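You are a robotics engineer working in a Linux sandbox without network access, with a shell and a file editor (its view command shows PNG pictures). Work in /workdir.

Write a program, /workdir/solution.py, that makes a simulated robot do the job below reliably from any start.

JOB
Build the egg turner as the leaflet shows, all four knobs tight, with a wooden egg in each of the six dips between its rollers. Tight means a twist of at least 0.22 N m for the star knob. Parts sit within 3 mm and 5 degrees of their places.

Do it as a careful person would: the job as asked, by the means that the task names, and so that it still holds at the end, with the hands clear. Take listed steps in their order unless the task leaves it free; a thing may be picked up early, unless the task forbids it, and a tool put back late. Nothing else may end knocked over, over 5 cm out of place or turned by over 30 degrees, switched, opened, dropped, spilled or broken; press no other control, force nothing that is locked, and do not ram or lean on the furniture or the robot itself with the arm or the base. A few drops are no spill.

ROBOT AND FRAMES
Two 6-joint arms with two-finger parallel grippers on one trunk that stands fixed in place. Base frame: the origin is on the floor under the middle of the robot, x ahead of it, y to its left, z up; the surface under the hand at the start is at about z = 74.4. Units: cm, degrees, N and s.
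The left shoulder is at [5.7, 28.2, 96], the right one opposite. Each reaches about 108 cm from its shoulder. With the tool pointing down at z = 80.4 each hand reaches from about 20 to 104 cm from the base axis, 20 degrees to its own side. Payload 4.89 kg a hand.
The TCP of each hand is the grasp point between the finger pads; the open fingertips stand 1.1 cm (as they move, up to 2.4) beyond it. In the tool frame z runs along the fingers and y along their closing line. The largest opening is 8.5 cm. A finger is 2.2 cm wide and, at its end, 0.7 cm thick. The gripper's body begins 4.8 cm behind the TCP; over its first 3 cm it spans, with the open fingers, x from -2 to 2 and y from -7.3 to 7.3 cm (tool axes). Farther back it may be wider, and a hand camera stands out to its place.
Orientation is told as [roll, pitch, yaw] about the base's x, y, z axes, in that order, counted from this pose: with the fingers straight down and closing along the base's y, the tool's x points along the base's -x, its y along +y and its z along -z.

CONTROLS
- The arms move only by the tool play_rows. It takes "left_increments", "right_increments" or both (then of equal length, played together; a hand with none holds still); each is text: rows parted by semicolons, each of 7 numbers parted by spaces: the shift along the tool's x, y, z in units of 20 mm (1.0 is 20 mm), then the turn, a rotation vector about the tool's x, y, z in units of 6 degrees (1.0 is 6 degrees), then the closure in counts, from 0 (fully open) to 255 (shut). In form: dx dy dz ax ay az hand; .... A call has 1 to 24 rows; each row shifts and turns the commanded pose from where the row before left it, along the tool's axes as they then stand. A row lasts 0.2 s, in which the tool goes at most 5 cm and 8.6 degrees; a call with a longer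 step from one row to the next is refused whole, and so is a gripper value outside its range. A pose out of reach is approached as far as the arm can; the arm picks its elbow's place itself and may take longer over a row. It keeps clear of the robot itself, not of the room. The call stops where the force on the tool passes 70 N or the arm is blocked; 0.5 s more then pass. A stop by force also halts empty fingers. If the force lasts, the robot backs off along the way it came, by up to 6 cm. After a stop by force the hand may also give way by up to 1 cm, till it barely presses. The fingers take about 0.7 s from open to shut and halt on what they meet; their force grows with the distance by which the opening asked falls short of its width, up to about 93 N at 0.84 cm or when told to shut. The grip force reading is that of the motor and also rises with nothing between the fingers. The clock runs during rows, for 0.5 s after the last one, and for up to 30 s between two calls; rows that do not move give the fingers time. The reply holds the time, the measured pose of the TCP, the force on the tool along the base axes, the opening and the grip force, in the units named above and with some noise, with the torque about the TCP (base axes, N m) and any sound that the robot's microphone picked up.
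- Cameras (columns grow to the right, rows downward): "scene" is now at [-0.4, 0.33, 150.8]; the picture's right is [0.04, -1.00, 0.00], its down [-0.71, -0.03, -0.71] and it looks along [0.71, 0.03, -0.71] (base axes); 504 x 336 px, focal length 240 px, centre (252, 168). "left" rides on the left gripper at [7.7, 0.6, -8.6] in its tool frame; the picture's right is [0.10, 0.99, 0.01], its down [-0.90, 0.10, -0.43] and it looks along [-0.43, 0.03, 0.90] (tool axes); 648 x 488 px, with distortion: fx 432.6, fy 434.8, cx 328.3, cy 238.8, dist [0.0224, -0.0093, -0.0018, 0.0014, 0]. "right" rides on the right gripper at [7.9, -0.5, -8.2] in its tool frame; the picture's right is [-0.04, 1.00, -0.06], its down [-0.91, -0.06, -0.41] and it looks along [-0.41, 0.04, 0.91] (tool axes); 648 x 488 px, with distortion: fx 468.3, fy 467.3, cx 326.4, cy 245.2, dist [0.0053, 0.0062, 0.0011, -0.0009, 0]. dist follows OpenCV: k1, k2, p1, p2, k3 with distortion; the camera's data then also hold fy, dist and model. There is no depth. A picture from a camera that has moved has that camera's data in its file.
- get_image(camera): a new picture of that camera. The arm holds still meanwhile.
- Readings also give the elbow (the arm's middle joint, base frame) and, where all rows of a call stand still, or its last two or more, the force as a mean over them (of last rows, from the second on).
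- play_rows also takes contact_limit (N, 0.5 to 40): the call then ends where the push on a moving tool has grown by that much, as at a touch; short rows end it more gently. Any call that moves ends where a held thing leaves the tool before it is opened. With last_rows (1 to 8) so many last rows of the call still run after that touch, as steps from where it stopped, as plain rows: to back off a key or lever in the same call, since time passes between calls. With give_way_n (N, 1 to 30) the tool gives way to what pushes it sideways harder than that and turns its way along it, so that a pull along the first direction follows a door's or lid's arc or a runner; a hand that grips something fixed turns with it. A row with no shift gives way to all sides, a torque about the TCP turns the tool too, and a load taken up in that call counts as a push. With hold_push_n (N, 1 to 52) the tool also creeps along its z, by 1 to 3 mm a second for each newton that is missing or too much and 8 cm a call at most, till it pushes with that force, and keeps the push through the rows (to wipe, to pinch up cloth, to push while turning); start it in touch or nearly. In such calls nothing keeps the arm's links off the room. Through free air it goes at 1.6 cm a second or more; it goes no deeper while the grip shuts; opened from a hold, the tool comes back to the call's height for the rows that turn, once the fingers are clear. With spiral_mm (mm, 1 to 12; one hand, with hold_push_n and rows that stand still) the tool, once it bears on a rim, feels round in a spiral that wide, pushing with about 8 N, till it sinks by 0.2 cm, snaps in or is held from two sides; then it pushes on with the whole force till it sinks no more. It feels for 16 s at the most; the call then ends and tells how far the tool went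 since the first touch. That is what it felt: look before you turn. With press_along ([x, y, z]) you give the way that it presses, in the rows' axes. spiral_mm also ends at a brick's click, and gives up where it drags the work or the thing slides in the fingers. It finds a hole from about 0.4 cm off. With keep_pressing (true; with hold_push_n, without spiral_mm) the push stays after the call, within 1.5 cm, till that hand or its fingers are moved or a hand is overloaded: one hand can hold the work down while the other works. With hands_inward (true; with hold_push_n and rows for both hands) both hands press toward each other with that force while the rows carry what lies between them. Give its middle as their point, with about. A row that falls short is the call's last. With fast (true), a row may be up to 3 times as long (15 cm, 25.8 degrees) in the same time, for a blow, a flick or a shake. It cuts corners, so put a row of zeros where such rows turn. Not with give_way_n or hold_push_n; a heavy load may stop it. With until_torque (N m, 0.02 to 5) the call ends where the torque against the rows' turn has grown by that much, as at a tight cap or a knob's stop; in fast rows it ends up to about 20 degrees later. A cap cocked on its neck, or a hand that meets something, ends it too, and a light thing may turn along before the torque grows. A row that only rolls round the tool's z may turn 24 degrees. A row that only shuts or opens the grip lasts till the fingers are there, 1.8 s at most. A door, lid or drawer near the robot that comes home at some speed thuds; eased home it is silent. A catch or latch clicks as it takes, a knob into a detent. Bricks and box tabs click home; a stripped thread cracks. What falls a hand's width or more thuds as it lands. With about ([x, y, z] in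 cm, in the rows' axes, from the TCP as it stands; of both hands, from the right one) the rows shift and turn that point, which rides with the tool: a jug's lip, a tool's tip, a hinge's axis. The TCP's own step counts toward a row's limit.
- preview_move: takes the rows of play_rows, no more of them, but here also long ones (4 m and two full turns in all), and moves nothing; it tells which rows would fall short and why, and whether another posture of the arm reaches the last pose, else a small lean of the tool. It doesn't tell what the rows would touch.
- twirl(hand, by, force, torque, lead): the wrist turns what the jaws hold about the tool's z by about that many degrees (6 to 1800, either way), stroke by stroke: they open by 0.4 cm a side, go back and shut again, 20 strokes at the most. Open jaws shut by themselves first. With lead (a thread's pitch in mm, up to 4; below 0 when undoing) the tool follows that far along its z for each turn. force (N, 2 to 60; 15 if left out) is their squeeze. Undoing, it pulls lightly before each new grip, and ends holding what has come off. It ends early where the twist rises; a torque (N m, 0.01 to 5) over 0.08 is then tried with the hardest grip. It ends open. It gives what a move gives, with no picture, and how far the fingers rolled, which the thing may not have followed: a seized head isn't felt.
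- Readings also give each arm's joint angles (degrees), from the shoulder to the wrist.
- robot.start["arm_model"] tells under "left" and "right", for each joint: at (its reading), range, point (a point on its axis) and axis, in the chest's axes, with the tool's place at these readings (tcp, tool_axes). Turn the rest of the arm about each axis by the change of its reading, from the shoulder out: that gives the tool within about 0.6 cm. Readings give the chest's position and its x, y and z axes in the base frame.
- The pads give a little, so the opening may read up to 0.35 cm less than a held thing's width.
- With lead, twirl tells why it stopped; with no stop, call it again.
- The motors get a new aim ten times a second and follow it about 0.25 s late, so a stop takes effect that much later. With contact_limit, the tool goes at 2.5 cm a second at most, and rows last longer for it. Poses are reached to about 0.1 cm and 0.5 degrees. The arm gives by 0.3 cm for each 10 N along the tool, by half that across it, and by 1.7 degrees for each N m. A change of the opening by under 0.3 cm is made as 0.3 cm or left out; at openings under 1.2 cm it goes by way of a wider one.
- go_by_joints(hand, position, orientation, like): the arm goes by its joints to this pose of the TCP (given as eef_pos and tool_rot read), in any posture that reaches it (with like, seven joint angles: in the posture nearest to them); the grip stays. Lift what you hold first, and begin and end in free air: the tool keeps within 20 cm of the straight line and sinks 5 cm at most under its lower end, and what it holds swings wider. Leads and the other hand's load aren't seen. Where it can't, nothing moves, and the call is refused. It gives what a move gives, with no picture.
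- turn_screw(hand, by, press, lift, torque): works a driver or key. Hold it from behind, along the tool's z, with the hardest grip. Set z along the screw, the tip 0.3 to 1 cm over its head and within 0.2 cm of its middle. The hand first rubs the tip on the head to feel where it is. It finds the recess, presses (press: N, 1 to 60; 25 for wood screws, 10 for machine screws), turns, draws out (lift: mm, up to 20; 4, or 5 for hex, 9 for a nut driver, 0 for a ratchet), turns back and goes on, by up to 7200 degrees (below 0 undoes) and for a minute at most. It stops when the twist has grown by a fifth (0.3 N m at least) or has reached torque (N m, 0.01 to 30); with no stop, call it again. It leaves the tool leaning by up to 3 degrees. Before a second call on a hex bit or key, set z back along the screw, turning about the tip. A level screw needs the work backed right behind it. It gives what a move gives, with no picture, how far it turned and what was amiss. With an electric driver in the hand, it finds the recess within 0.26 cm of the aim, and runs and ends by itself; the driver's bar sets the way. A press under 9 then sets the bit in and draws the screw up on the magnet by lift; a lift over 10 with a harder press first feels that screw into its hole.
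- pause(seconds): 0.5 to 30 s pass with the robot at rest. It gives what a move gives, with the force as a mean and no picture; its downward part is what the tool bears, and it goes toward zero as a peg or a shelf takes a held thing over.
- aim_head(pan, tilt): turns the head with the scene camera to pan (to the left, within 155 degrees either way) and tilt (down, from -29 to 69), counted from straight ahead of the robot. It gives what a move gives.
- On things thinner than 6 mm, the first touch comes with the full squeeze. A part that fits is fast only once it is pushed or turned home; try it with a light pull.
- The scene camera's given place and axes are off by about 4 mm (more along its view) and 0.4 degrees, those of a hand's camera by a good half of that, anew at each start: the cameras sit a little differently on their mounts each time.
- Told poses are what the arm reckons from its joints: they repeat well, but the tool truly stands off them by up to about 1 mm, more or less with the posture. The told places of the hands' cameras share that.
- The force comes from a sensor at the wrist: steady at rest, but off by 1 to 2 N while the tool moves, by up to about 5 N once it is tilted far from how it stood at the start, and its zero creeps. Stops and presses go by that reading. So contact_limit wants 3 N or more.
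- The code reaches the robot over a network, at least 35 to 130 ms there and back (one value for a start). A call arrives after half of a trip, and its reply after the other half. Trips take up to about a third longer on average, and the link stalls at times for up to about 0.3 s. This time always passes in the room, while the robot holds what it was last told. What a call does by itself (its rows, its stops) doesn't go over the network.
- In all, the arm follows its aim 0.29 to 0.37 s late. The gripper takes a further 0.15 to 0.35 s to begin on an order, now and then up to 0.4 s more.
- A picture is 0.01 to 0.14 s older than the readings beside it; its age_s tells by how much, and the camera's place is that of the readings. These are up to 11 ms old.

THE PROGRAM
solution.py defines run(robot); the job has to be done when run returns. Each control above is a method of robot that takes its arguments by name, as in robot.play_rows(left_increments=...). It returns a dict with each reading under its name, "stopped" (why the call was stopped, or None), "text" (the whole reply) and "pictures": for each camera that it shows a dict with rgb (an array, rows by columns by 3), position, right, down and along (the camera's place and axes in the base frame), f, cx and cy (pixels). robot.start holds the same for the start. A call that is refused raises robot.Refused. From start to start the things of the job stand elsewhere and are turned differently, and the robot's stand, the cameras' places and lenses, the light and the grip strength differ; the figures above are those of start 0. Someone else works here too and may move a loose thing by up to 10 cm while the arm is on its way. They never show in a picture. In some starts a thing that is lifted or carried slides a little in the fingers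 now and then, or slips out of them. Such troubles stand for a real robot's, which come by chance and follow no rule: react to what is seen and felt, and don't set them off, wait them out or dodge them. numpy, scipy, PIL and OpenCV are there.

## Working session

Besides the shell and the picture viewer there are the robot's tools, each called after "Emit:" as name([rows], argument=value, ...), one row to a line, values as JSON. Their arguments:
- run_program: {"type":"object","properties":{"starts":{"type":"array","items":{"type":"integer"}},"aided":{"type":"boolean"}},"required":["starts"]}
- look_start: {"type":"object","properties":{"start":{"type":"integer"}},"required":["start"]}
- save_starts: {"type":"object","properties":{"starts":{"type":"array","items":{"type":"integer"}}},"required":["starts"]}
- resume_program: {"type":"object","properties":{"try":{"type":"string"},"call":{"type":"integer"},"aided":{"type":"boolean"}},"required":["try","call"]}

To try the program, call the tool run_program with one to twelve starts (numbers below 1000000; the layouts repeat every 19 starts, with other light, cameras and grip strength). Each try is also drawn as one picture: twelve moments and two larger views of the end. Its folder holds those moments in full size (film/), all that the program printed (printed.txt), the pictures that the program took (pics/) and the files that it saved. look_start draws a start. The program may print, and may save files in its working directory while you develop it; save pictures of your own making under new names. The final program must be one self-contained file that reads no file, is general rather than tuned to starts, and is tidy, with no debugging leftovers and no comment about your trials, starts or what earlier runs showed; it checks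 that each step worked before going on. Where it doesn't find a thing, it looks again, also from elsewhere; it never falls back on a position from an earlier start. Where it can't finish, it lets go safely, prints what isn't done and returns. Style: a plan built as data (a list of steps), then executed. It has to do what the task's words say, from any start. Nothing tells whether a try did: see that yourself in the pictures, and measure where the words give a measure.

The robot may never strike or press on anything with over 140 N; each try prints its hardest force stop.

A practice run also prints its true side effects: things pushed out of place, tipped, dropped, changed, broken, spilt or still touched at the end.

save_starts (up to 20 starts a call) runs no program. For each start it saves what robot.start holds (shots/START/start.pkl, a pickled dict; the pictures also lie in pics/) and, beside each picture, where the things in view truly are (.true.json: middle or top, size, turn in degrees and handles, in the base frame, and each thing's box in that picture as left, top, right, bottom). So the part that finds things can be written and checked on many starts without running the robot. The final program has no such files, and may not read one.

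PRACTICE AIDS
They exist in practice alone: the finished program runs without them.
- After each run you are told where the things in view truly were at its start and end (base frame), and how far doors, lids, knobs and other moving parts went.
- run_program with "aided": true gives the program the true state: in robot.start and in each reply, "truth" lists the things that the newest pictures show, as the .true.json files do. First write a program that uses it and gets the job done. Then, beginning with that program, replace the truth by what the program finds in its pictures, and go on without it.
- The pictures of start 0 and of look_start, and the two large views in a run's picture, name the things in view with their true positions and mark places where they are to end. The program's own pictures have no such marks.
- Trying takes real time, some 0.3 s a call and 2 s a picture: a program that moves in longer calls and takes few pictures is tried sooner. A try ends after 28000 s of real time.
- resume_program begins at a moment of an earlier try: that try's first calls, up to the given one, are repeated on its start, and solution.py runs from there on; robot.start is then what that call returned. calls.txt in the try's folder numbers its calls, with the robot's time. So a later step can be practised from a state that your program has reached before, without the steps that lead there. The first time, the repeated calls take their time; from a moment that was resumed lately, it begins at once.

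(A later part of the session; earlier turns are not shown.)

```bash
cd /workdir && ls src && wc -l src/* && cat src/00_head.py src/10_shapes.py src/20_vision.py
```

```text
00_head.py
10_shapes.py
20_vision.py
30_arm.py
40_parts.py
50_bench.py
60_holds.py
70_job.py
80_plan.py
  108 src/00_head.py
  138 src/10_shapes.py
  250 src/20_vision.py
  187 src/30_arm.py
  156 src/40_parts.py
  234 src/50_bench.py
  234 src/60_holds.py
  491 src/70_job.py
   88 src/80_plan.py
 1886 total
"""Build the egg turner from its leaflet and lay a wooden egg in each dip.

The parts are found with the hand cameras, by colour first and then by fitting
edge models. PLAN, at the end of the file, lists the steps in the leaflet's order.
Units are cm, degrees and N; a pose is a 4 x 4 matrix in the base frame.
"""
import itertools
from collections import Counter
from dataclasses import dataclass, field, replace
from functools import cached_property, lru_cache

import cv2
import numpy as np
from scipy.spatial import ConvexHull
from scipy.spatial.transform import Rotation


class Trouble(Exception):
    """A step did not go as it should."""


# ---------------------------------------------------------------- poses

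def shift(x=0.0, y=0.0, z=0.0):
    pose = np.eye(4)
    pose[:3, 3] = x, y, z
    return pose


def turn(roll=0.0, pitch=0.0, yaw=0.0):
    pose = np.eye(4)
    pose[:3, :3] = Rotation.from_euler("xyz", [roll, pitch, yaw], degrees=True).as_matrix()
    return pose


def twist(step):
    """The pose made of a shift and a rotation vector (six numbers)."""
    pose = shift(*step[:3])
    pose[:3, :3] = Rotation.from_rotvec(step[3:6], degrees=True).as_matrix()
    return pose


def amended(pose, step):
    """The pose, shifted and turned on the spot by six numbers in the base's axes."""
    return shift(*place_of(pose)) @ twist(step) @ shift(*-place_of(pose)) @ pose


def rotation_vector(pose):
    return Rotation.from_matrix(pose[:3, :3]).as_rotvec(degrees=True)


def angle_between(a, b):
    return np.linalg.norm(rotation_vector(a @ inv(b)))


def inv(pose):
    return np.linalg.inv(pose)


def carry(pose, points):
    return np.asarray(points, float) @ pose[:3, :3].T + pose[:3, 3]


def place_of(pose):
    return pose[:3, 3].copy()


def yaw_of(pose):
    return np.degrees(np.arctan2(pose[1, 0], pose[0, 0]))


def tilt_of(pose):
    return np.degrees(np.arccos(np.clip(pose[2, 2], -1, 1)))


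def levelled(pose):
    return shift(*place_of(pose)) @ turn(yaw=yaw_of(pose))


def scaled(pose, scale):
    return shift(*((scale - 1) * place_of(pose))) @ pose


def raised(pose, by):
    return shift(z=by) @ pose


def at_height(pose, z):
    return raised(pose, z - pose[2, 3])


def apart(a, b):
    """The level distance between two poses."""
    return np.hypot(*(a[:2, 3] - b[:2, 3]))


def wrap(angle, period=360.0):
    return (angle + period / 2) % period - period / 2


def unit(vectors):
    vectors = np.asarray(vectors, float)
    return vectors / (np.linalg.norm(vectors, axis=-1, keepdims=True) + 1e-12)


DOWN = np.diag([-1.0, 1.0, -1.0, 1.0])  # the tool at roll = pitch = yaw = 0


# ---------------------------------------------------------------- edge models

TABLE, PALE, WHITE, WOOD, BLUE, RED, BLACK, PLAIN, BORE = range(9)  # the tones of surfaces


@dataclass
class Solid:
    """A convex body: its corners, and the planes that bound it."""
    points: np.ndarray
    planes: np.ndarray
    black: bool

    def moved(self, pose, scale):
        return Solid(carry(pose, scale * self.points), self.planes * [1, 1, 1, scale] @ inv(pose), self.black)


def hull(points, black=False):
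    points = np.array(points, float)
    return Solid(points, np.unique(ConvexHull(points).equations.round(6), axis=0), black)


@dataclass
class Shape:
    """Points on a thing's edges, and the solids that hide what is behind them.

    A row of edges holds a point, its tangent, the normals of its two faces, whether
    the edge also shows when both faces are in view, and the first face's tone.
    """
    edges: np.ndarray = field(default_factory=lambda: np.zeros((0, 14)))
    solids: list = field(default_factory=list)

    def __add__(self, other):
        return Shape(np.vstack([self.edges, other.edges]), self.solids + other.solids)

    def moved(self, pose, scale=1.0):
        edges = self.edges.copy()
        edges[:, :3] = carry(pose, scale * edges[:, :3])
        for k in (3, 6, 9):
            edges[:, k:k + 3] = edges[:, k:k + 3] @ pose[:3, :3].T
        return Shape(edges, [solid.moved(pose, scale) for solid in self.solids])

    def bulk(self):
        return Shape(solids=self.solids)

    def corners(self):
        return np.vstack([solid.points for solid in self.solids])

    def near(self, point, radius):
        """The solids within a distance of the point."""
        return Shape(solids=[solid for solid in self.solids if (solid.planes @ [*point, 1]).max() < radius])

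    @cached_property
    def planes(self):
        rows = [solid.planes for solid in self.solids]
        return np.vstack(rows), np.cumsum([0] + [len(planes) for planes in rows[:-1]])

    def distance(self, points):
        """About how far the nearest of the points is from the solids."""
        planes, starts = self.planes
        return np.maximum.reduceat(planes @ np.c_[points, np.ones(len(points))].T, starts).min()

    def seen_from(self, eye):
        """The edges that show from a point. Black edges do not show against a black solid."""
        sight = eye - self.edges[:, :3]
        first = (sight * self.edges[:, 6:9]).sum(1) > 0
        second = (sight * self.edges[:, 9:12]).sum(1) > 0
        edges = self.edges[(first != second) | (first & (self.edges[:, 12] > 0))]
        for solid in self.solids:
            normals, offsets = solid.planes[:, :3], solid.planes[:, 3] + 0.04
            start, end = edges[:, :3] @ normals.T + offsets, normals @ eye + offsets
            cut = start / (start - end + 1e-12)
            behind = -0.2 * solid.black * (edges[:, 13] == BLACK)
            enters = np.where(start > end, cut, -1).max(1).clip(behind)
            leaves = np.where(start < end, cut, 1).min(1).clip(None, 1)
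            edges = edges[enters >= leaves]
        return edges


def edge(a, b, first, second, crease, tone, spacing=0.4):
    a, b = np.array(a, float), np.array(b, float)
    count = max(1, int(np.linalg.norm(b - a) / spacing + 0.37))
    return [[*(a + (b - a) * (k + 0.5) / count), *unit(b - a), *first, *second, crease, tone]
            for k in range(count)]


def block(x0, x1, y0, y1, z0, z1):
    return Shape(solids=[hull(list(itertools.product((x0, x1), (y0, y1), (z0, z1))))])


def prism(outline, low, high, tone, crease=False, top_only=False):
    """The edges of an anticlockwise outline drawn out along z."""
    corners = np.array(outline, float)
    ahead = unit(np.roll(corners, -1, 0) - corners)
    sides = np.c_[ahead[:, 1], -ahead[:, 0], np.zeros(len(ahead))]
    rows = []
    for k, (a, b) in enumerate(zip(corners, np.roll(corners, -1, 0))):
        rows += edge([*a, high], [*b, high], (0, 0, 1), sides[k], crease, tone)
        if not top_only:
            rows += edge([*a, low], [*b, low], sides[k], (0, 0, -1), False, tone)
            if np.cross(sides[k - 1], sides[k])[2] > 0:
                rows += edge([*a, low], [*a, high], sides[k - 1], sides[k], False, tone)
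    return Shape(np.array(rows))


def oblong(x, y):
    return [(-x, -y), (x, -y), (x, y), (-x, y)]


def ring(count, phase=0.0):
    angles = (np.arange(count) + phase) * 2 * np.pi / count
    return np.c_[np.cos(angles), np.sin(angles)]


def lathe(profile, tone, facets=36):
    """A thing turned about z; the profile lists (z, radius) upward."""
    rows, solids = [], []
    spokes, before, after = ring(facets), ring(facets, -0.5), ring(facets, 0.5)
    for (z0, r0), (z1, r1) in zip(profile, profile[1:]):
        out, up = unit([z1 - z0, r0 - r1])
        for spoke, a, b in zip(spokes, before, after):
            rows += edge([*(r0 * spoke), z0], [*(r1 * spoke), z1],
                         [*(out * a), up], [*(out * b), up], False, tone)
        solids.append(hull([[*(r * s), z] for z, r in ((z0, r0), (z1, r1)) for s in ring(12)], tone == BLACK))
    for (z, r), (z1, r1), way in ((profile[0], profile[1], -1), (profile[-1], profile[-2], 1)):
        out, up = unit([abs(z1 - z), way * (r1 - r)])
        for x, y in ring(int(8 + 10 * r)):
            rows.append([r * x, r * y, z, -y, x, 0, 0, 0, way, out * x, out * y, up, False, tone])
    return Shape(np.array(rows), solids)


def bore(x, low, high, radius, tone):
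    """The rims of an upright hole; of a deep, dark one only the upper rim shows."""
    rows = []
    for c, s in ring(28):
        rows.append([x + radius * c, radius * s, high, -s, c, 0, 0, 0, 1, -c, -s, 0, tone == BORE, tone])
        if tone != BORE:
            rows.append([x + radius * c, radius * s, low, -s, c, 0, -c, -s, 0, 0, 0, -1, False, tone])
    return Shape(np.array(rows))


# ---------------------------------------------------------------- pictures

# How each tone looks: measures of colour, counted from the table's, and where each goes from no to yes.
NOT_BLUE = ("warm", -0.34, -0.18)
LOOKS = {
    TABLE: [("red", 0.14, 0.07), ("light", -1.2, -0.8), ("light", 0.4, 0.25), NOT_BLUE],
    PALE: [("light", 0.0, 0.3), ("warm", 0.42, 0.3), ("purple", 0.03, 0.13), NOT_BLUE],
    WHITE: [("light", -0.5, -0.2), ("warm", 0.36, 0.24), ("purple", 0.06, 0.16), NOT_BLUE],
    WOOD: [("warm", 0.2, 0.36), ("red", 0.12, 0.26), ("red", 0.85, 0.7)],
    BLUE: [("warm", -0.18, -0.34)],
    RED: [("red", 0.55, 0.8)],
    BLACK: [("shade", -0.5, -0.8), ("warm", -0.3, -0.15), ("warm", 0.4, 0.25)],
    PLAIN: [],
    BORE: [],
}


def ramp(values, zero, one):
    return np.clip((values - zero) / (one - zero), 0, 1)


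def tip_length(opening):
    """How far the fingertips stand beyond the TCP."""
    return np.sqrt(5.7 ** 2 - (opening / 2 - 0.63) ** 2) - 3.3


def finger_solids(opening):
    """Corner points of the fingers and their links, in the tool frame."""
    half, tip = opening / 2, tip_length(opening)
    pad = [(half - 0.1, tip + 0.1), (half + 0.8, tip + 0.1), (half + 1.8, tip - 1.0),
           (half + 2.0, tip - 4.0), (half - 0.1, tip - 4.0)]
    link = [(half - 0.1, tip - 3.6), (half + 3.4, tip - 3.6), (half + 4.5, -7.0), (0.3, -7.0)]
    return [np.array([(x, side * y, z) for x in (-width, width) for y, z in outline])
            for side in (-1, 1) for outline, width in ((pad, 1.3), (link, 2.1))]


@dataclass
class Camera:
    """What is learnt about a hand's camera, and by it about the arm."""
    seat: np.ndarray = field(default_factory=shift)                # its true pose, counted from the told one
    bias: np.ndarray = field(default_factory=lambda: np.zeros(6))  # amends the tool's pose as it is read
    table: np.ndarray = None                                       # the table's colour in it


class View:
    """A picture from a hand's camera, taken with the tool's pose reading as given."""

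    def __init__(self, picture, camera, tool, opening):
        told = shift(*picture["position"])
        told[:3, :3] = np.array([picture[k] for k in ("right", "down", "along")]).T
        self.camera, self.tool, self.mount = camera, tool, inv(tool) @ told
        self.focal = np.array([picture["f"], picture.get("fy", picture["f"])])
        self.centre = np.array([picture["cx"], picture["cy"]])
        self.distortion = np.array(picture.get("dist", np.zeros(5)))
        self.rgb = cv2.GaussianBlur(np.asarray(picture["rgb"], np.float32), (0, 0), 0.7)
        self.clear = np.zeros(self.rgb.shape[:2], np.float32)
        self.clear[3:-3, 3:-3] = 1
        self.cover(carry(amended(tool, camera.bias), points) for points in finger_solids(opening))

    @property
    def pose(self):
        return amended(self.tool, self.camera.bias) @ self.mount @ self.camera.seat

    def pixels(self, points):
        """The pixels of points that are given in the camera's frame."""
        depth = np.maximum(points[..., 2], 0.3)
        x, y = (np.clip(points[..., k] / depth, -9, 9) for k in (0, 1))
        k1, k2, p1, p2, k3 = self.distortion
        r2 = np.minimum(x * x + y * y, 1.5)
        gain = 1 + r2 * (k1 + r2 * (k2 + r2 * k3)) + 2 * (p1 * y + p2 * x)
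        return np.stack([x * gain + p2 * r2, y * gain + p1 * r2], -1) * self.focal + self.centre

    def project(self, points):
        return self.pixels(carry(inv(self.pose), points))

    def cover(self, solids):
        """Leave out the pixels behind these convex sets of points."""
        for points in solids:
            hull = cv2.convexHull(self.project(points).round().astype(np.int32))
            cv2.fillConvexPoly(self.clear, hull, 0)
            cv2.polylines(self.clear, [hull], True, 0, 9)

    def likeness(self, colours, tone):
        """How much each of the colours looks like the tone, from 0 to 1."""
        logs = np.log(colours + 8) - self.camera.table
        red, blue, light = logs[..., 0] - logs[..., 1], logs[..., 2] - logs[..., 1], logs[..., 1]
        measures = dict(red=red, light=light, warm=red - blue, purple=red + blue,
                        shade=light - 1.5 * np.clip(red + blue, 0, 0.25))
        return np.prod([ramp(measures[name], *limits) for name, *limits in LOOKS[tone]], 0)


def table_colour(views):
    """The logarithm of the table's colour; the table is the greenest large thing in view."""
    logs = np.log(np.vstack([view.rgb[view.clear > 0][::11] for view in views]) + 8)
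    hues = logs - logs[:, 1:2]
    green = -hues[:, ::2].max(1)
    chosen = green > np.quantile(green, 0.85)
    for _ in range(3):
        chosen = np.linalg.norm(hues - np.median(hues[chosen], 0), axis=1) < 0.07
    return np.median(logs[chosen], 0)


def sample(image, pixels):
    pixels = pixels.astype(np.float32)
    return cv2.remap(image, pixels[..., 0], pixels[..., 1], cv2.INTER_LINEAR,
                     borderMode=cv2.BORDER_REPLICATE)


def match_edges(view, shape, to_camera, span):
    """Look for the shape's edges within span pixels of where they should show.

    Gives the model's points, their normals in the picture, the pixels found, and
    how sure each of them is.
    """
    edges = shape.seen_from(inv(to_camera)[:3, 3])
    points, tones = edges[:, :3], edges[:, 13]
    at = view.pixels(carry(to_camera, points))
    keep = carry(to_camera, points)[:, 2] > 1
    if keep.any():
        keep &= sample(view.clear, at[None])[0] > 0.99
    if not keep.any():
        return np.zeros((0, 3)), np.zeros((0, 2)), np.zeros((0, 2)), np.zeros(0)
    edges, points, tones, at = edges[keep], points[keep], tones[keep], at[keep]
    along = unit(view.pixels(carry(to_camera, points + 0.02 * edges[:, 3:6])) - at)
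    normal = along[:, ::-1] * [1, -1]
    outward = edges[:, 9:12] + edges[:, 6:9] * (edges[:, 12:13] == 0)
    normal *= np.sign(((view.pixels(carry(to_camera, points + 0.02 * outward)) - at) * normal).sum(1))[:, None]

    steps = np.arange(-span - 3, span + 3.1, 0.5)
    line = at[:, None] + steps[None, :, None] * normal[:, None]
    colour = sum(sample(view.rgb, line + k * along[:, None]) for k in (-1, 0, 1)) / 3
    like = np.zeros(line.shape[:2])
    for tone in np.unique(tones):
        like[tones == tone] = view.likeness(colour[tones == tone], tone)
    change = colour[:, 8:-4] - colour[:, 4:-8]
    grey = change.mean(2)
    slope = np.sqrt(grey ** 2 + 4 * ((change - grey[..., None]) ** 2).mean(2))
    inside, outside = like[:, :-12], like[:, 12:]
    fitting = inside * (1 - 0.75 * outside)
    fitting[tones == PLAIN] = 1
    fitting[tones == BORE] = grey[tones == BORE] < 0
    fitting[tones == PALE] *= grey[tones == PALE] < 0
    peak = np.zeros(slope.shape, bool)
    peak[:, 1:-1] = (slope[:, 1:-1] >= slope[:, :-2]) & (slope[:, 1:-1] > slope[:, 2:])
    strength = peak * fitting * slope / (colour[:, 6:-6].mean(2) + 25)
    best = (strength * np.exp(-0.7 * (steps[6:-6] / span) ** 2)).argmax(1).clip(1, slope.shape[1] - 2)
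    rows = np.arange(len(best))
    before, top, after = (slope[rows, best + k] for k in (-1, 0, 1))
    between = np.clip(0.25 * (before - after) / (before - 2 * top + after - 1e-6), -0.5, 0.5)
    found = at + (steps[6:-6][best] + between)[:, None] * normal
    return points, normal, found, ramp(strength[rows, best], 0.015, 0.06)


@dataclass
class Fit:
    pose: np.ndarray
    axes: np.ndarray
    support: float   # the share of the edges in view that were found in place
    count: int       # how many were in view
    scale: float
    seat: np.ndarray
    lean: np.ndarray


def fit_shape(shape, pose, views, slack, spans=(12, 6, 3, 2), axes=None):
    """Move the shape until its edges lie on those in the views.

    slack tells how far each unknown may be off (0 holds it): the shift and the turn in the given
    axes or else the shape's own, its scale, the shift and the turn of the camera's seat, and the
    lean of the tool against its readings.
    """
    axes = pose if axes is None else axes
    within = inv(axes) @ pose
    pivots = [shift(*place_of(view.tool)) for view in views]
    cameras = [inv(pivot) @ view.pose for pivot, view in zip(pivots, views)]
    slack = np.r_[slack, np.zeros(15 - len(slack))]
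    free = np.flatnonzero(slack)
    unknowns = np.zeros(15)

    def to_cameras(x):
        thing = axes @ twist(x[:6]) @ within @ np.diag([1 + x[6]] * 3 + [1])
        seat, lean = twist(x[7:13]), twist([0, 0, 0, *x[13:], 0])
        return [inv(pivot @ lean @ camera @ seat) @ thing for pivot, camera in zip(pivots, cameras)]

    def misses(x):
        return np.concatenate([((view.pixels(carry(to_camera, points)) - found) * normal).sum(1)
                               for view, to_camera, (points, normal, found, _)
                               in zip(views, to_cameras(x), matches)])

    for span in spans:
        matches = [match_edges(view, shape, to_camera, span)
                   for view, to_camera in zip(views, to_cameras(unknowns))]
        sure = np.concatenate([match[3] for match in matches])
        for width in (0.7, 0.4, 0.25):
            miss = misses(unknowns)
            slopes = np.array([misses(unknowns + 1e-4 * np.eye(15)[k]) - miss for k in free]) / 1e-4
            weighted = slopes * sure / (1 + (miss / (width * span + 0.2)) ** 2) ** 2
            prior = 1 / slack[free] ** 2
            unknowns[free] -= np.linalg.solve(weighted @ slopes.T + np.diag(prior),
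                                              weighted @ miss + prior * unknowns[free])
    support = (sure * ramp(np.abs(misses(unknowns)), spans[-1] + 0.5, spans[-1] / 2)).sum() / max(len(sure), 1)
    axes = axes @ twist(unknowns[:6])
    return Fit(axes @ within, axes, support, len(sure), 1 + unknowns[6], twist(unknowns[7:13]), unknowns[13:])


# ---------------------------------------------------------------- maps of the table

CELL = 0.25
MAP = np.stack(np.meshgrid(np.arange(48, 128, CELL), np.arange(-66, 82, CELL), indexing="ij"), -1)


def map_layers(views, tone, z):
    """For each view: a tone on the level plane at height z, and where that plane is seen."""
    points = np.dstack([MAP, np.full(MAP.shape[:2], z)])
    for view in views:
        pixels = view.project(points)
        seen = sample(view.clear, pixels) > 0.5
        values = np.zeros(seen.shape, np.float32)
        values[seen] = view.likeness(sample(view.rgb, pixels)[seen], tone)
        yield np.array([values, seen])


def stencil(outline, yaw):
    corners = carry(turn(yaw=yaw), np.c_[outline, np.zeros(len(outline))])[:, 1::-1] / CELL
    half = int(np.linalg.norm(corners, axis=1).max()) + 2
    image = np.zeros((2 * half + 1,) * 2, np.uint8)
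    cv2.fillPoly(image, [((corners + half) * 16).round().astype(np.int32)], 1, shift=4)
    return image.astype(np.float32) / image.sum()


def likely_poses(kind, views, z):
    """The places at height z where the views show the kind's colours, the best first: for each, its likely poses."""
    layers = {}
    for tone, height, _, _ in kind.patches:
        if (tone, height) not in layers:
            values, seen = sum(map_layers(views, tone, z + height))
            layers[tone, height] = values / (seen + 0.05)
    scores = np.dstack([sum(weight * cv2.filter2D(layers[tone, height], -1, stencil(outline, yaw))
                            for tone, height, weight, outline in kind.patches) for yaw in kind.yaws])
    best = scores.max(2)
    while best.max() > 0.2:
        cell, yaws = np.unravel_index(best.argmax(), best.shape), []
        for score, yaw in sorted(zip(scores[cell], kind.yaws), reverse=True):
            if score > best[cell] - 0.15 and all(abs(wrap(yaw - other, kind.yaws.stop)) > 50 for other in yaws):
                yaws.append(yaw)
        poses = [shift(*MAP[cell], z) @ turn(yaw=yaw) for yaw in yaws[:3]]
        best[(np.abs((MAP - MAP[cell]) @ poses[0][:2, :2]) < kind.room).all(-1)] = -9
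        yield poses
```

```bash
cd /workdir && cat src/30_arm.py src/40_parts.py
```

```text
# ---------------------------------------------------------------- arms

WIDE_OPEN = 8.52
STRETCH = 81.0       # how far the wrist may get from the shoulder's axis
SPIN = 173.0         # how far the last joint may turn either way


def stance(x, y, z, lean=0.0, yaw=0.0):
    """A pose of the tool, pointing down or leaning ahead."""
    return shift(x, y, z) @ turn(0, -lean, yaw) @ DOWN


def backed(tool, by):
    """The tool's pose, drawn back as steeply upward as the pads allow."""
    return shift(*(by * unit([0, 0, 1] - tool[2, 1] * tool[:3, 1]))) @ tool


class Link:
    """The calls to the robot, and its last readings."""

    def __init__(self, robot):
        self.robot, self.reply = robot, robot.start

    def call(self, control, **arguments):
        try:
            self.reply = getattr(self.robot, control)(**arguments)
        except self.robot.Refused as refusal:
            raise Trouble(f"{control} was refused: {refusal}") from refusal
        return self.reply


class Arm:
    """One arm with its gripper and camera. It keeps count of the commanded pose."""

    def __init__(self, link, name):
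        self.link, self.name = link, name
        self.side = 1 if name == "left" else -1
        self.camera = Camera()
        self.aim = self.pose
        self.asked = WIDE_OPEN
        self.hold = None
        self.pressing = False
        self.rest = stance(49, 41 * self.side, 104, 46, -46 * self.side)  # out of the way, facing the board
        model = link.robot.start["arm_model"][name]
        points, axes = np.array(model["point"]), np.array(model["axis"])
        self.shoulder = points[0] + link.reply["chest position"]
        self.side_step = abs((points[5] - points[0]) @ axes[1])
        self.wrist_step = abs((points[6] - points[5]) @ axes[5])
        self.tool_length = abs((model["tcp"] - points[5]) @ axes[6])

    def reading(self, what):
        return self.link.reply[f"{self.name}_{what}"]

    @property
    def told(self):
        return shift(*self.reading("eef_pos")) @ turn(*self.reading("tool_rot")) @ DOWN

    @property
    def pose(self):
        return amended(self.told, self.camera.bias)

    @property
    def opening(self):
        return self.reading("grip_width")

    def wrist(self, pose):
        return pose[:3, 3] - self.tool_length * pose[:3, 2]

    def posture(self, pose):
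        """For a tool pose: the arm's stretch, and its heading and the wrist's pitch, cant and spin."""
        wrist = self.wrist(pose) - self.shoulder
        sideways = np.arcsin(min(1, self.side_step / np.hypot(*wrist[:2])))
        heading = np.arctan2(wrist[1], wrist[0]) + self.side * sideways
        plane = np.array([[np.cos(heading), np.sin(heading), 0], [0, 0, 1]])
        x, y, z = (plane @ pose[:3, :3]).T
        ahead = np.array([-z[1], z[0]]) / np.hypot(*z)
        stretch = np.hypot(*(plane @ wrist - self.wrist_step * ahead))
        cant = np.arctan2(pose[:2, 2] @ [-np.sin(heading), np.cos(heading)], np.hypot(*z))
        return stretch, np.degrees([heading, np.arctan2(z[0], -z[1]), cant, np.arctan2(-y @ ahead, -x @ ahead)])

    def reaches(self, pose):
        stretch, (_, pitch, cant, spin) = self.posture(pose)
        return 25 < stretch < STRETCH and -80 < pitch < 115 and abs(cant) < 66 and abs(spin) < SPIN

    def within_reach(self, pose):
        """The pose, drawn level toward the shoulder as far as it has to be."""
        inward = unit((self.shoulder - self.wrist(pose)) * [1, 1, 0])
        while self.posture(pose)[0] > STRETCH + 0.35:
            pose = shift(*(0.1 * inward)) @ pose
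        return pose

    def line(self, start, end, step):
        """Poses from start to end, a row apart, along which the wrist's joints turn evenly."""
        first, last = (np.r_[place_of(pose), self.posture(pose)[1]] for pose in (start, end))
        count = int(np.linalg.norm(place_of(end - start)) / step) + 1
        while True:
            poses = [self.within_reach(shift(x, y, z) @ turn(cant, -pitch, heading) @ turn(yaw=spin) @ DOWN)
                     for x, y, z, heading, pitch, cant, spin in np.linspace(first, last, count + 1)]
            longest = max(max(np.linalg.norm(place_of(a - b)) / 4.8, angle_between(a, b) / 8.3)
                          for a, b in zip(poses, poses[1:]))
            if longest <= 1:
                return poses[1:]
            count = int(count * longest) + 1

    def path(self, waypoints, step):
        poses = [self.aim]
        for waypoint in waypoints:
            if len(poses) == 1 or not np.allclose(waypoint, poses[-1], atol=1e-3):
                poses += self.line(poses[-1], self.within_reach(waypoint), step)
        return poses[1:]

    def rows(self, poses):
        closure = int(round(np.clip((WIDE_OPEN - self.asked) * 30, 0, 255)))
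        poses = [amended(pose, -self.camera.bias) for pose in [self.aim, *poses]]
        steps = [inv(a) @ b for a, b in zip(poses, poses[1:])]
        return "; ".join(" ".join(f"{v:.5f}" for v in (*place_of(step) / 2, *rotation_vector(step) / 6))
                         + f" {closure}" for step in steps)

    def play(self, poses, **options):
        """Play the poses as rows; tells why they were stopped, if they were."""
        for first in range(0, len(poses), 24):
            batch = poses[first:first + 24]
            options[f"{self.name}_increments"] = self.rows(batch)
            stopped = self.link.call("play_rows", **options)["stopped"]
            if np.linalg.norm(place_of(batch[-1] - self.pose)) > 1.5 or angle_between(batch[-1], self.pose) > 5:
                stopped = stopped or "it fell short"
            self.aim = self.pose if stopped else batch[-1]
            if self.hold and ("left the tool" in (stopped or "") or self.opening < self.asked + 0.12):
                lost, self.hold = self.hold, None
                raise Trouble(f"the {lost.kind.name} slipped out of the fingers")
            if stopped:
                return stopped
        return None

    def recount(self):
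        """Bring the count of the commanded pose in line with the readings; the hand has to be free."""
        off = np.r_[place_of(self.aim - self.pose), rotation_vector(self.aim @ inv(self.pose))]
        play = np.repeat([0.06, 0.28], 3)
        self.aim = amended(self.aim, np.clip(off, -play, play) - off)

    def go(self, *waypoints, step=4.0):
        """Move through free air."""
        stopped = self.play(self.path(waypoints, step))
        if stopped:
            raise Trouble(f"the {self.name} arm was stopped: {stopped}")
        self.recount()

    def feel(self, target, force, step):
        """Move until a touch; tells whether there was one."""
        return bool(self.play(self.path([target], step), contact_limit=force))

    def press(self, force):
        """Push along the tool, and keep the push while the other arm works."""
        self.pressing = True
        self.play([self.aim] * 5, hold_push_n=force, keep_pressing=True)

    def weigh(self):
        """The downward force on the tool at rest."""
        self.link.call("pause", seconds=0.5)
        return -self.reading("mean force")[2]

    def torque(self):
        """The torque about the vertical, as the mean of several readings at rest."""
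        return np.mean([self.link.call("pause", seconds=0.5)[f"{self.name}_ft_torque"][2] for _ in range(3)])

    def is_held_fast(self, tare, force, pulls):
        """Pull the gripped part up by these ways; if it resists with the force, go back down and tell so."""
        start, height = self.aim, self.pose[2, 3]
        for pull in pulls:
            self.play([at_height(start, height + pull)])
            weight = self.weigh() - tare
            note("pull", pull, weight)
            if weight > force:
                self.play([at_height(start, height)])
                return True
        return False

    def grip(self, opening, pose=None):
        self.asked = opening
        self.play([self.aim if pose is None else pose])
        return self.opening

    def look(self):
        """A view, once the arm has come to rest."""
        self.link.call("pause", seconds=0.5)
        picture = self.link.robot.get_image(camera=self.name)["pictures"][self.name]
        return View(picture, self.camera, self.told, self.opening)
# ---------------------------------------------------------------- the kit, at scale 1

# In the board's frame the origin is under its middle, x runs along the rails and y toward the posts.
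BOARD_TOP, RAIL_TOP, STRIP_TOP, STUD_TOP, POST_TOP = 1.8, 5.4, 6.5, 7.3, 7.45
STUD_X, PLAIN_ROW, POST_ROW, BAR_ROW = 13.5, -9.7, 6.9, 9.4
NOTCHES = (-9.3, -3.1, 3.1, 9.3)
AXLE_HEIGHT, ROLLER_ROW, WAIST, WHEEL = 4.7, -1.4, 3.5, 10.8


def board_shape():
    shape = prism(oblong(16, 11.4), 0, BOARD_TOP, PALE, crease=True, top_only=True)
    shape += block(-16, 16, -11.4, 11.4, 0, BOARD_TOP)
    for x, y in itertools.product((-STUD_X, STUD_X), (PLAIN_ROW, POST_ROW)):
        shape += lathe([(BOARD_TOP, 0.297), (STUD_TOP, 0.297)], PLAIN).moved(shift(x, y))
    fork = [(1.38, BOARD_TOP), (1.38, POST_TOP), (0.9, POST_TOP), (0.7, POST_TOP - 0.25), (0.7, 6.0)]
    post = prism(fork + [(-x, z) for x, z in fork[::-1]], -0.58, 0.58, PLAIN)
    for x0, x1, top in ((-1.38, 1.38, 6.0), (-1.38, -0.7, POST_TOP), (0.7, 1.38, POST_TOP)):
        post += block(x0, x1, BOARD_TOP, top, -0.58, 0.58)
    for x in (-6.2, 6.2):
        shape += post.moved(shift(x, BAR_ROW) @ turn(90, 0, 90))
    return shape


def rail_shape():
    notch = [(0.78, 3.58), (0.58, 3.33), (0.58, 2.4), (-0.58, 2.4), (-0.58, 3.33), (-0.78, 3.58)]
    outline = [(-14.8, 3.58), (-14.8, 0.04), (14.8, 0.04), (14.8, 3.58)]
    outline += [(at + x, z) for at in NOTCHES[::-1] for x, z in notch]
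    shape = prism(outline, -0.895, 0.895, WOOD).moved(turn(roll=90)) + block(-14.8, 14.8, -0.9, 0.9, 0, 2.4)
    for x0, x1 in zip((-15.45, *NOTCHES), (*NOTCHES, 15.45)):
        shape += block(x0 + 0.65, x1 - 0.65, -0.9, 0.9, 0, 3.52)
    return sum((bore(x, 0.1, 3.5, 0.372, BORE) for x in (-STUD_X, STUD_X)), shape)


def strip_shape():
    shape = prism(oblong(14.81, 0.895), 0.05, 1.07, BLUE) + block(0.42 - STUD_X, STUD_X - 0.42, -0.86, 0.86, 0.05, 1.07)
    for half in (turn(), turn(yaw=180)):
        shape += (block(-14.77, 14.77, 0.42, 0.86, 0.05, 1.07) + block(STUD_X + 0.42, 14.77, -0.86, 0.86, 0.05, 1.07)
                  + bore(STUD_X, 0.25, 0.92, 0.388, BLUE)).moved(half)
    return shape


def bar_shape():
    quarter = [(8.05, -0.585), (8.05, -1.08), (8.8, -1.08), (8.8, -0.585), (11.49, -0.585)]
    half = [(-x, y) for x, y in quarter[::-1]] + quarter
    return (prism(half + [(-x, -y) for x, y in half], 0.04, 1.17, RED)
            + block(-11.49, 11.49, -0.585, 0.585, 0.04, 1.17)
            + block(8.05, 8.8, -1.08, 1.08, 0.04, 1.17) + block(-8.8, -8.05, -1.08, 1.08, 0.04, 1.17)
            + lathe([(1.2, 0.6), (1.8, 0.8), (2.5, 0.82), (3.1, 0.62)], PLAIN))


def roller_shape():
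    body = [(-7, 2.22), (-WAIST, 1.63), (0, 2.22), (WAIST, 1.63), (7, 2.22)]
    return (lathe([(-9.2, 0.49), (-7, 0.49)], PLAIN) + lathe(body, PLAIN) + lathe([(7, 0.49), (10, 0.49)], PLAIN)
            + lathe([(10, 1.59), (11.56, 1.59)], BLACK)).moved(turn(pitch=90))


def knob_shape():
    star = ring(36) * np.tile([1.508, 1.408, 1.268, 1.228, 1.268, 1.408], 6)[:, None]
    return (prism(star, 1.25, 2.3, BLACK) + lathe([(1.25, 1.27), (2.3, 1.27)], BLACK).bulk()
            + lathe([(0, 0.9), (0.7, 0.9)], BLACK) + lathe([(0.7, 0.7), (1.25, 0.7)], BLACK).bulk())


def egg_shape():
    angles = np.radians(np.linspace(-80, 80, 21))
    profile = zip(2.64 * np.sin(angles), 1.97 * np.cos(angles) * (1 - 0.106 * np.sin(angles)))
    return lathe(list(profile), PLAIN).moved(turn(pitch=90))


def slab_shape(x, y, height):
    return prism(oblong(x, y), 0, height, WOOD) + block(-x, x, -y, y, 0, height)


def patch(tone, height, outline, margin, weight=1.0):
    """A tone that fills an outline but not the margin round it."""
    outline = np.array(outline, float)
    middle = outline.mean(0)
    growth = 1 + margin / np.abs(outline - middle).max(0)
    share = 1 / (growth.prod() - 1)
    return [(tone, height, weight * (1 + share), outline),
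            (tone, height, -weight * (1 + share), middle + (outline - middle) * growth)]


@dataclass(eq=False)
class Kind:
    """A kind of thing. Its x axis is its long one."""
    name: str
    number: int          # how many the kit has
    shape: Shape
    rest: float          # the height of its origin over the table
    patches: list        # its colours seen from above: tone, height, weight, outline
    yaws: range          # the turns at which to look for these
    room: tuple          # how far apart two finds have to be, along and across
    tries: list          # the poses, counted from a find, at which to begin a fit
    slack: tuple         # how unsure its pose is before a fit
    falls: list = ()     # the poses, counted from its usual one, in which a fall may leave it
    play: float = 0.0    # how far it can slide lengthwise in its seat
    proud: float = 0.0   # how far over its seat it may stand before it is screwed down
    ways: tuple = (0,)   # the turns at which to look for it in its seat
    held: tuple = (0.1, 0.02, 0.02, 0, 0, 0)  # how unsure its pose in the fingers is

    @property
    def rolls(self):
        return self.rest > 0

    @property
    def size(self):
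        return np.abs(self.shape.corners()).max()

    def steadied(self, pose):
        """The same pose; for a round thing, rolled until its y axis is level."""
        return pose @ turn(roll=-np.degrees(np.arctan2(pose[2, 1], pose[2, 2]))) if self.rolls else pose


def make_kit(scale):
    """The kinds by name, at the size that they have here."""
    flat = (1, 1, 0.02, 0, 0, 3)
    both_ways = [turn(), turn(yaw=180)]
    lengthwise = [shift(x) for x in (0, -1, 1, -2.2, 2.2)]
    body = np.array(oblong(7, 1.9)) - [WHEEL, 0]

    def slab(x, y, height):
        return patch(TABLE, height, oblong(x, y), 1.2, -0.7) + patch(WOOD, height, oblong(x, y), 1.2, 0.6)

    def sides(y, z, roll):
        return [shift(0, side * y, z) @ turn(roll=side * roll) for side in (-1, 1)]

    kinds = [
        Kind("board", 1, board_shape(), 0.0, patch(PALE, BOARD_TOP, oblong(16, 11.4), 2.0, 0.6)
             + patch(TABLE, BOARD_TOP, oblong(16, 11.4), 2.0, -0.6), range(0, 360, 4), (17, 13), both_ways, flat),
        Kind("roller", 4, roller_shape(), 2.6, patch(BLACK, 0.0, oblong(1.0, 1.6), 1.2, 0.8)
             + [(WOOD, 0.5, 0.15, body), (TABLE, 0.5, -0.4, body)], range(0, 360, 6), (3, 3.5),
             [turn(yaw=yaw) @ shift(-WHEEL) for yaw in sorted(range(-32, 33, 4), key=abs)], (1, 1, 0.3, 0, 1, 5),
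             play=0.4),
        Kind("egg", 6, egg_shape(), 2.4, patch(WHITE, 0.0, ring(16) * [2.6, 1.95], 1.0),
             range(0, 180, 15), (3.4, 3.0), both_ways, (1, 1, 0.4, 0, 5, 20),
             [turn(pitch=pitch) for pitch in (-60, 60)], play=0.6, ways=(0, 180)),
        Kind("rail", 2, rail_shape(), 0.0, patch(WOOD, 2.2, oblong(14.8, 1.1), 2.0),
             range(0, 180, 2), (24, 2.1), lengthwise, flat, sides(1.8, 0.9, 90) + [shift(z=3.6) @ turn(roll=180)]),
        Kind("bar", 1, bar_shape(), 0.0, patch(RED, 0.7, oblong(11.5, 0.7), 1.2),
             range(0, 180, 2), (20, 3), lengthwise, flat, sides(0.45, 1.28, 100), play=1.3),
        Kind("strip", 2, strip_shape(), 0.0, patch(BLUE, 0.7, oblong(14.8, 0.9), 1.2),
             range(0, 180, 2), (24, 1.4), lengthwise, flat, sides(0.55, 0.9, 90)[:1]),
        Kind("knob", 4, knob_shape(), 0.0, patch(BLACK, 1.8, 1.4 * ring(16), 1.2),
             range(1), (1.7, 1.7), [turn(yaw=yaw) for yaw in (0, 20, 40)], (1, 1, 0.02, 0, 0, 20),
             [turn(yaw=yaw) @ shift(-1.4, 0, 1.32) @ turn(pitch=90) @ turn(yaw=30) for yaw in range(0, 360, 60)]
             + [shift(z=2.3) @ turn(roll=180)], proud=0.8, ways=(0, 20, 40), held=(0.15, 0.06, 0.1, 0, 0, 0)),
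        Kind("tray", 1, slab_shape(18.45, 3.16, 1.35), 0.0, slab(18.3, 3.1, 1.3),
             range(0, 180, 2), (20, 5), lengthwise, flat),
        Kind("rack", 1, slab_shape(12.2, 8.16, 1.14), 0.0, slab(12.2, 8.2, 1.5),
             range(0, 180, 3), (14, 10), lengthwise, flat),
    ]
    for kind in kinds:
        kind.shape, kind.rest = kind.shape.moved(np.eye(4), scale), scale * kind.rest
        kind.patches = [(tone, scale * z, weight, scale * outline) for tone, z, weight, outline in kind.patches]
        kind.tries, kind.falls = ([scaled(pose, scale) for pose in poses] for poses in (kind.tries, kind.falls))
    return {kind.name: kind for kind in kinds}
```

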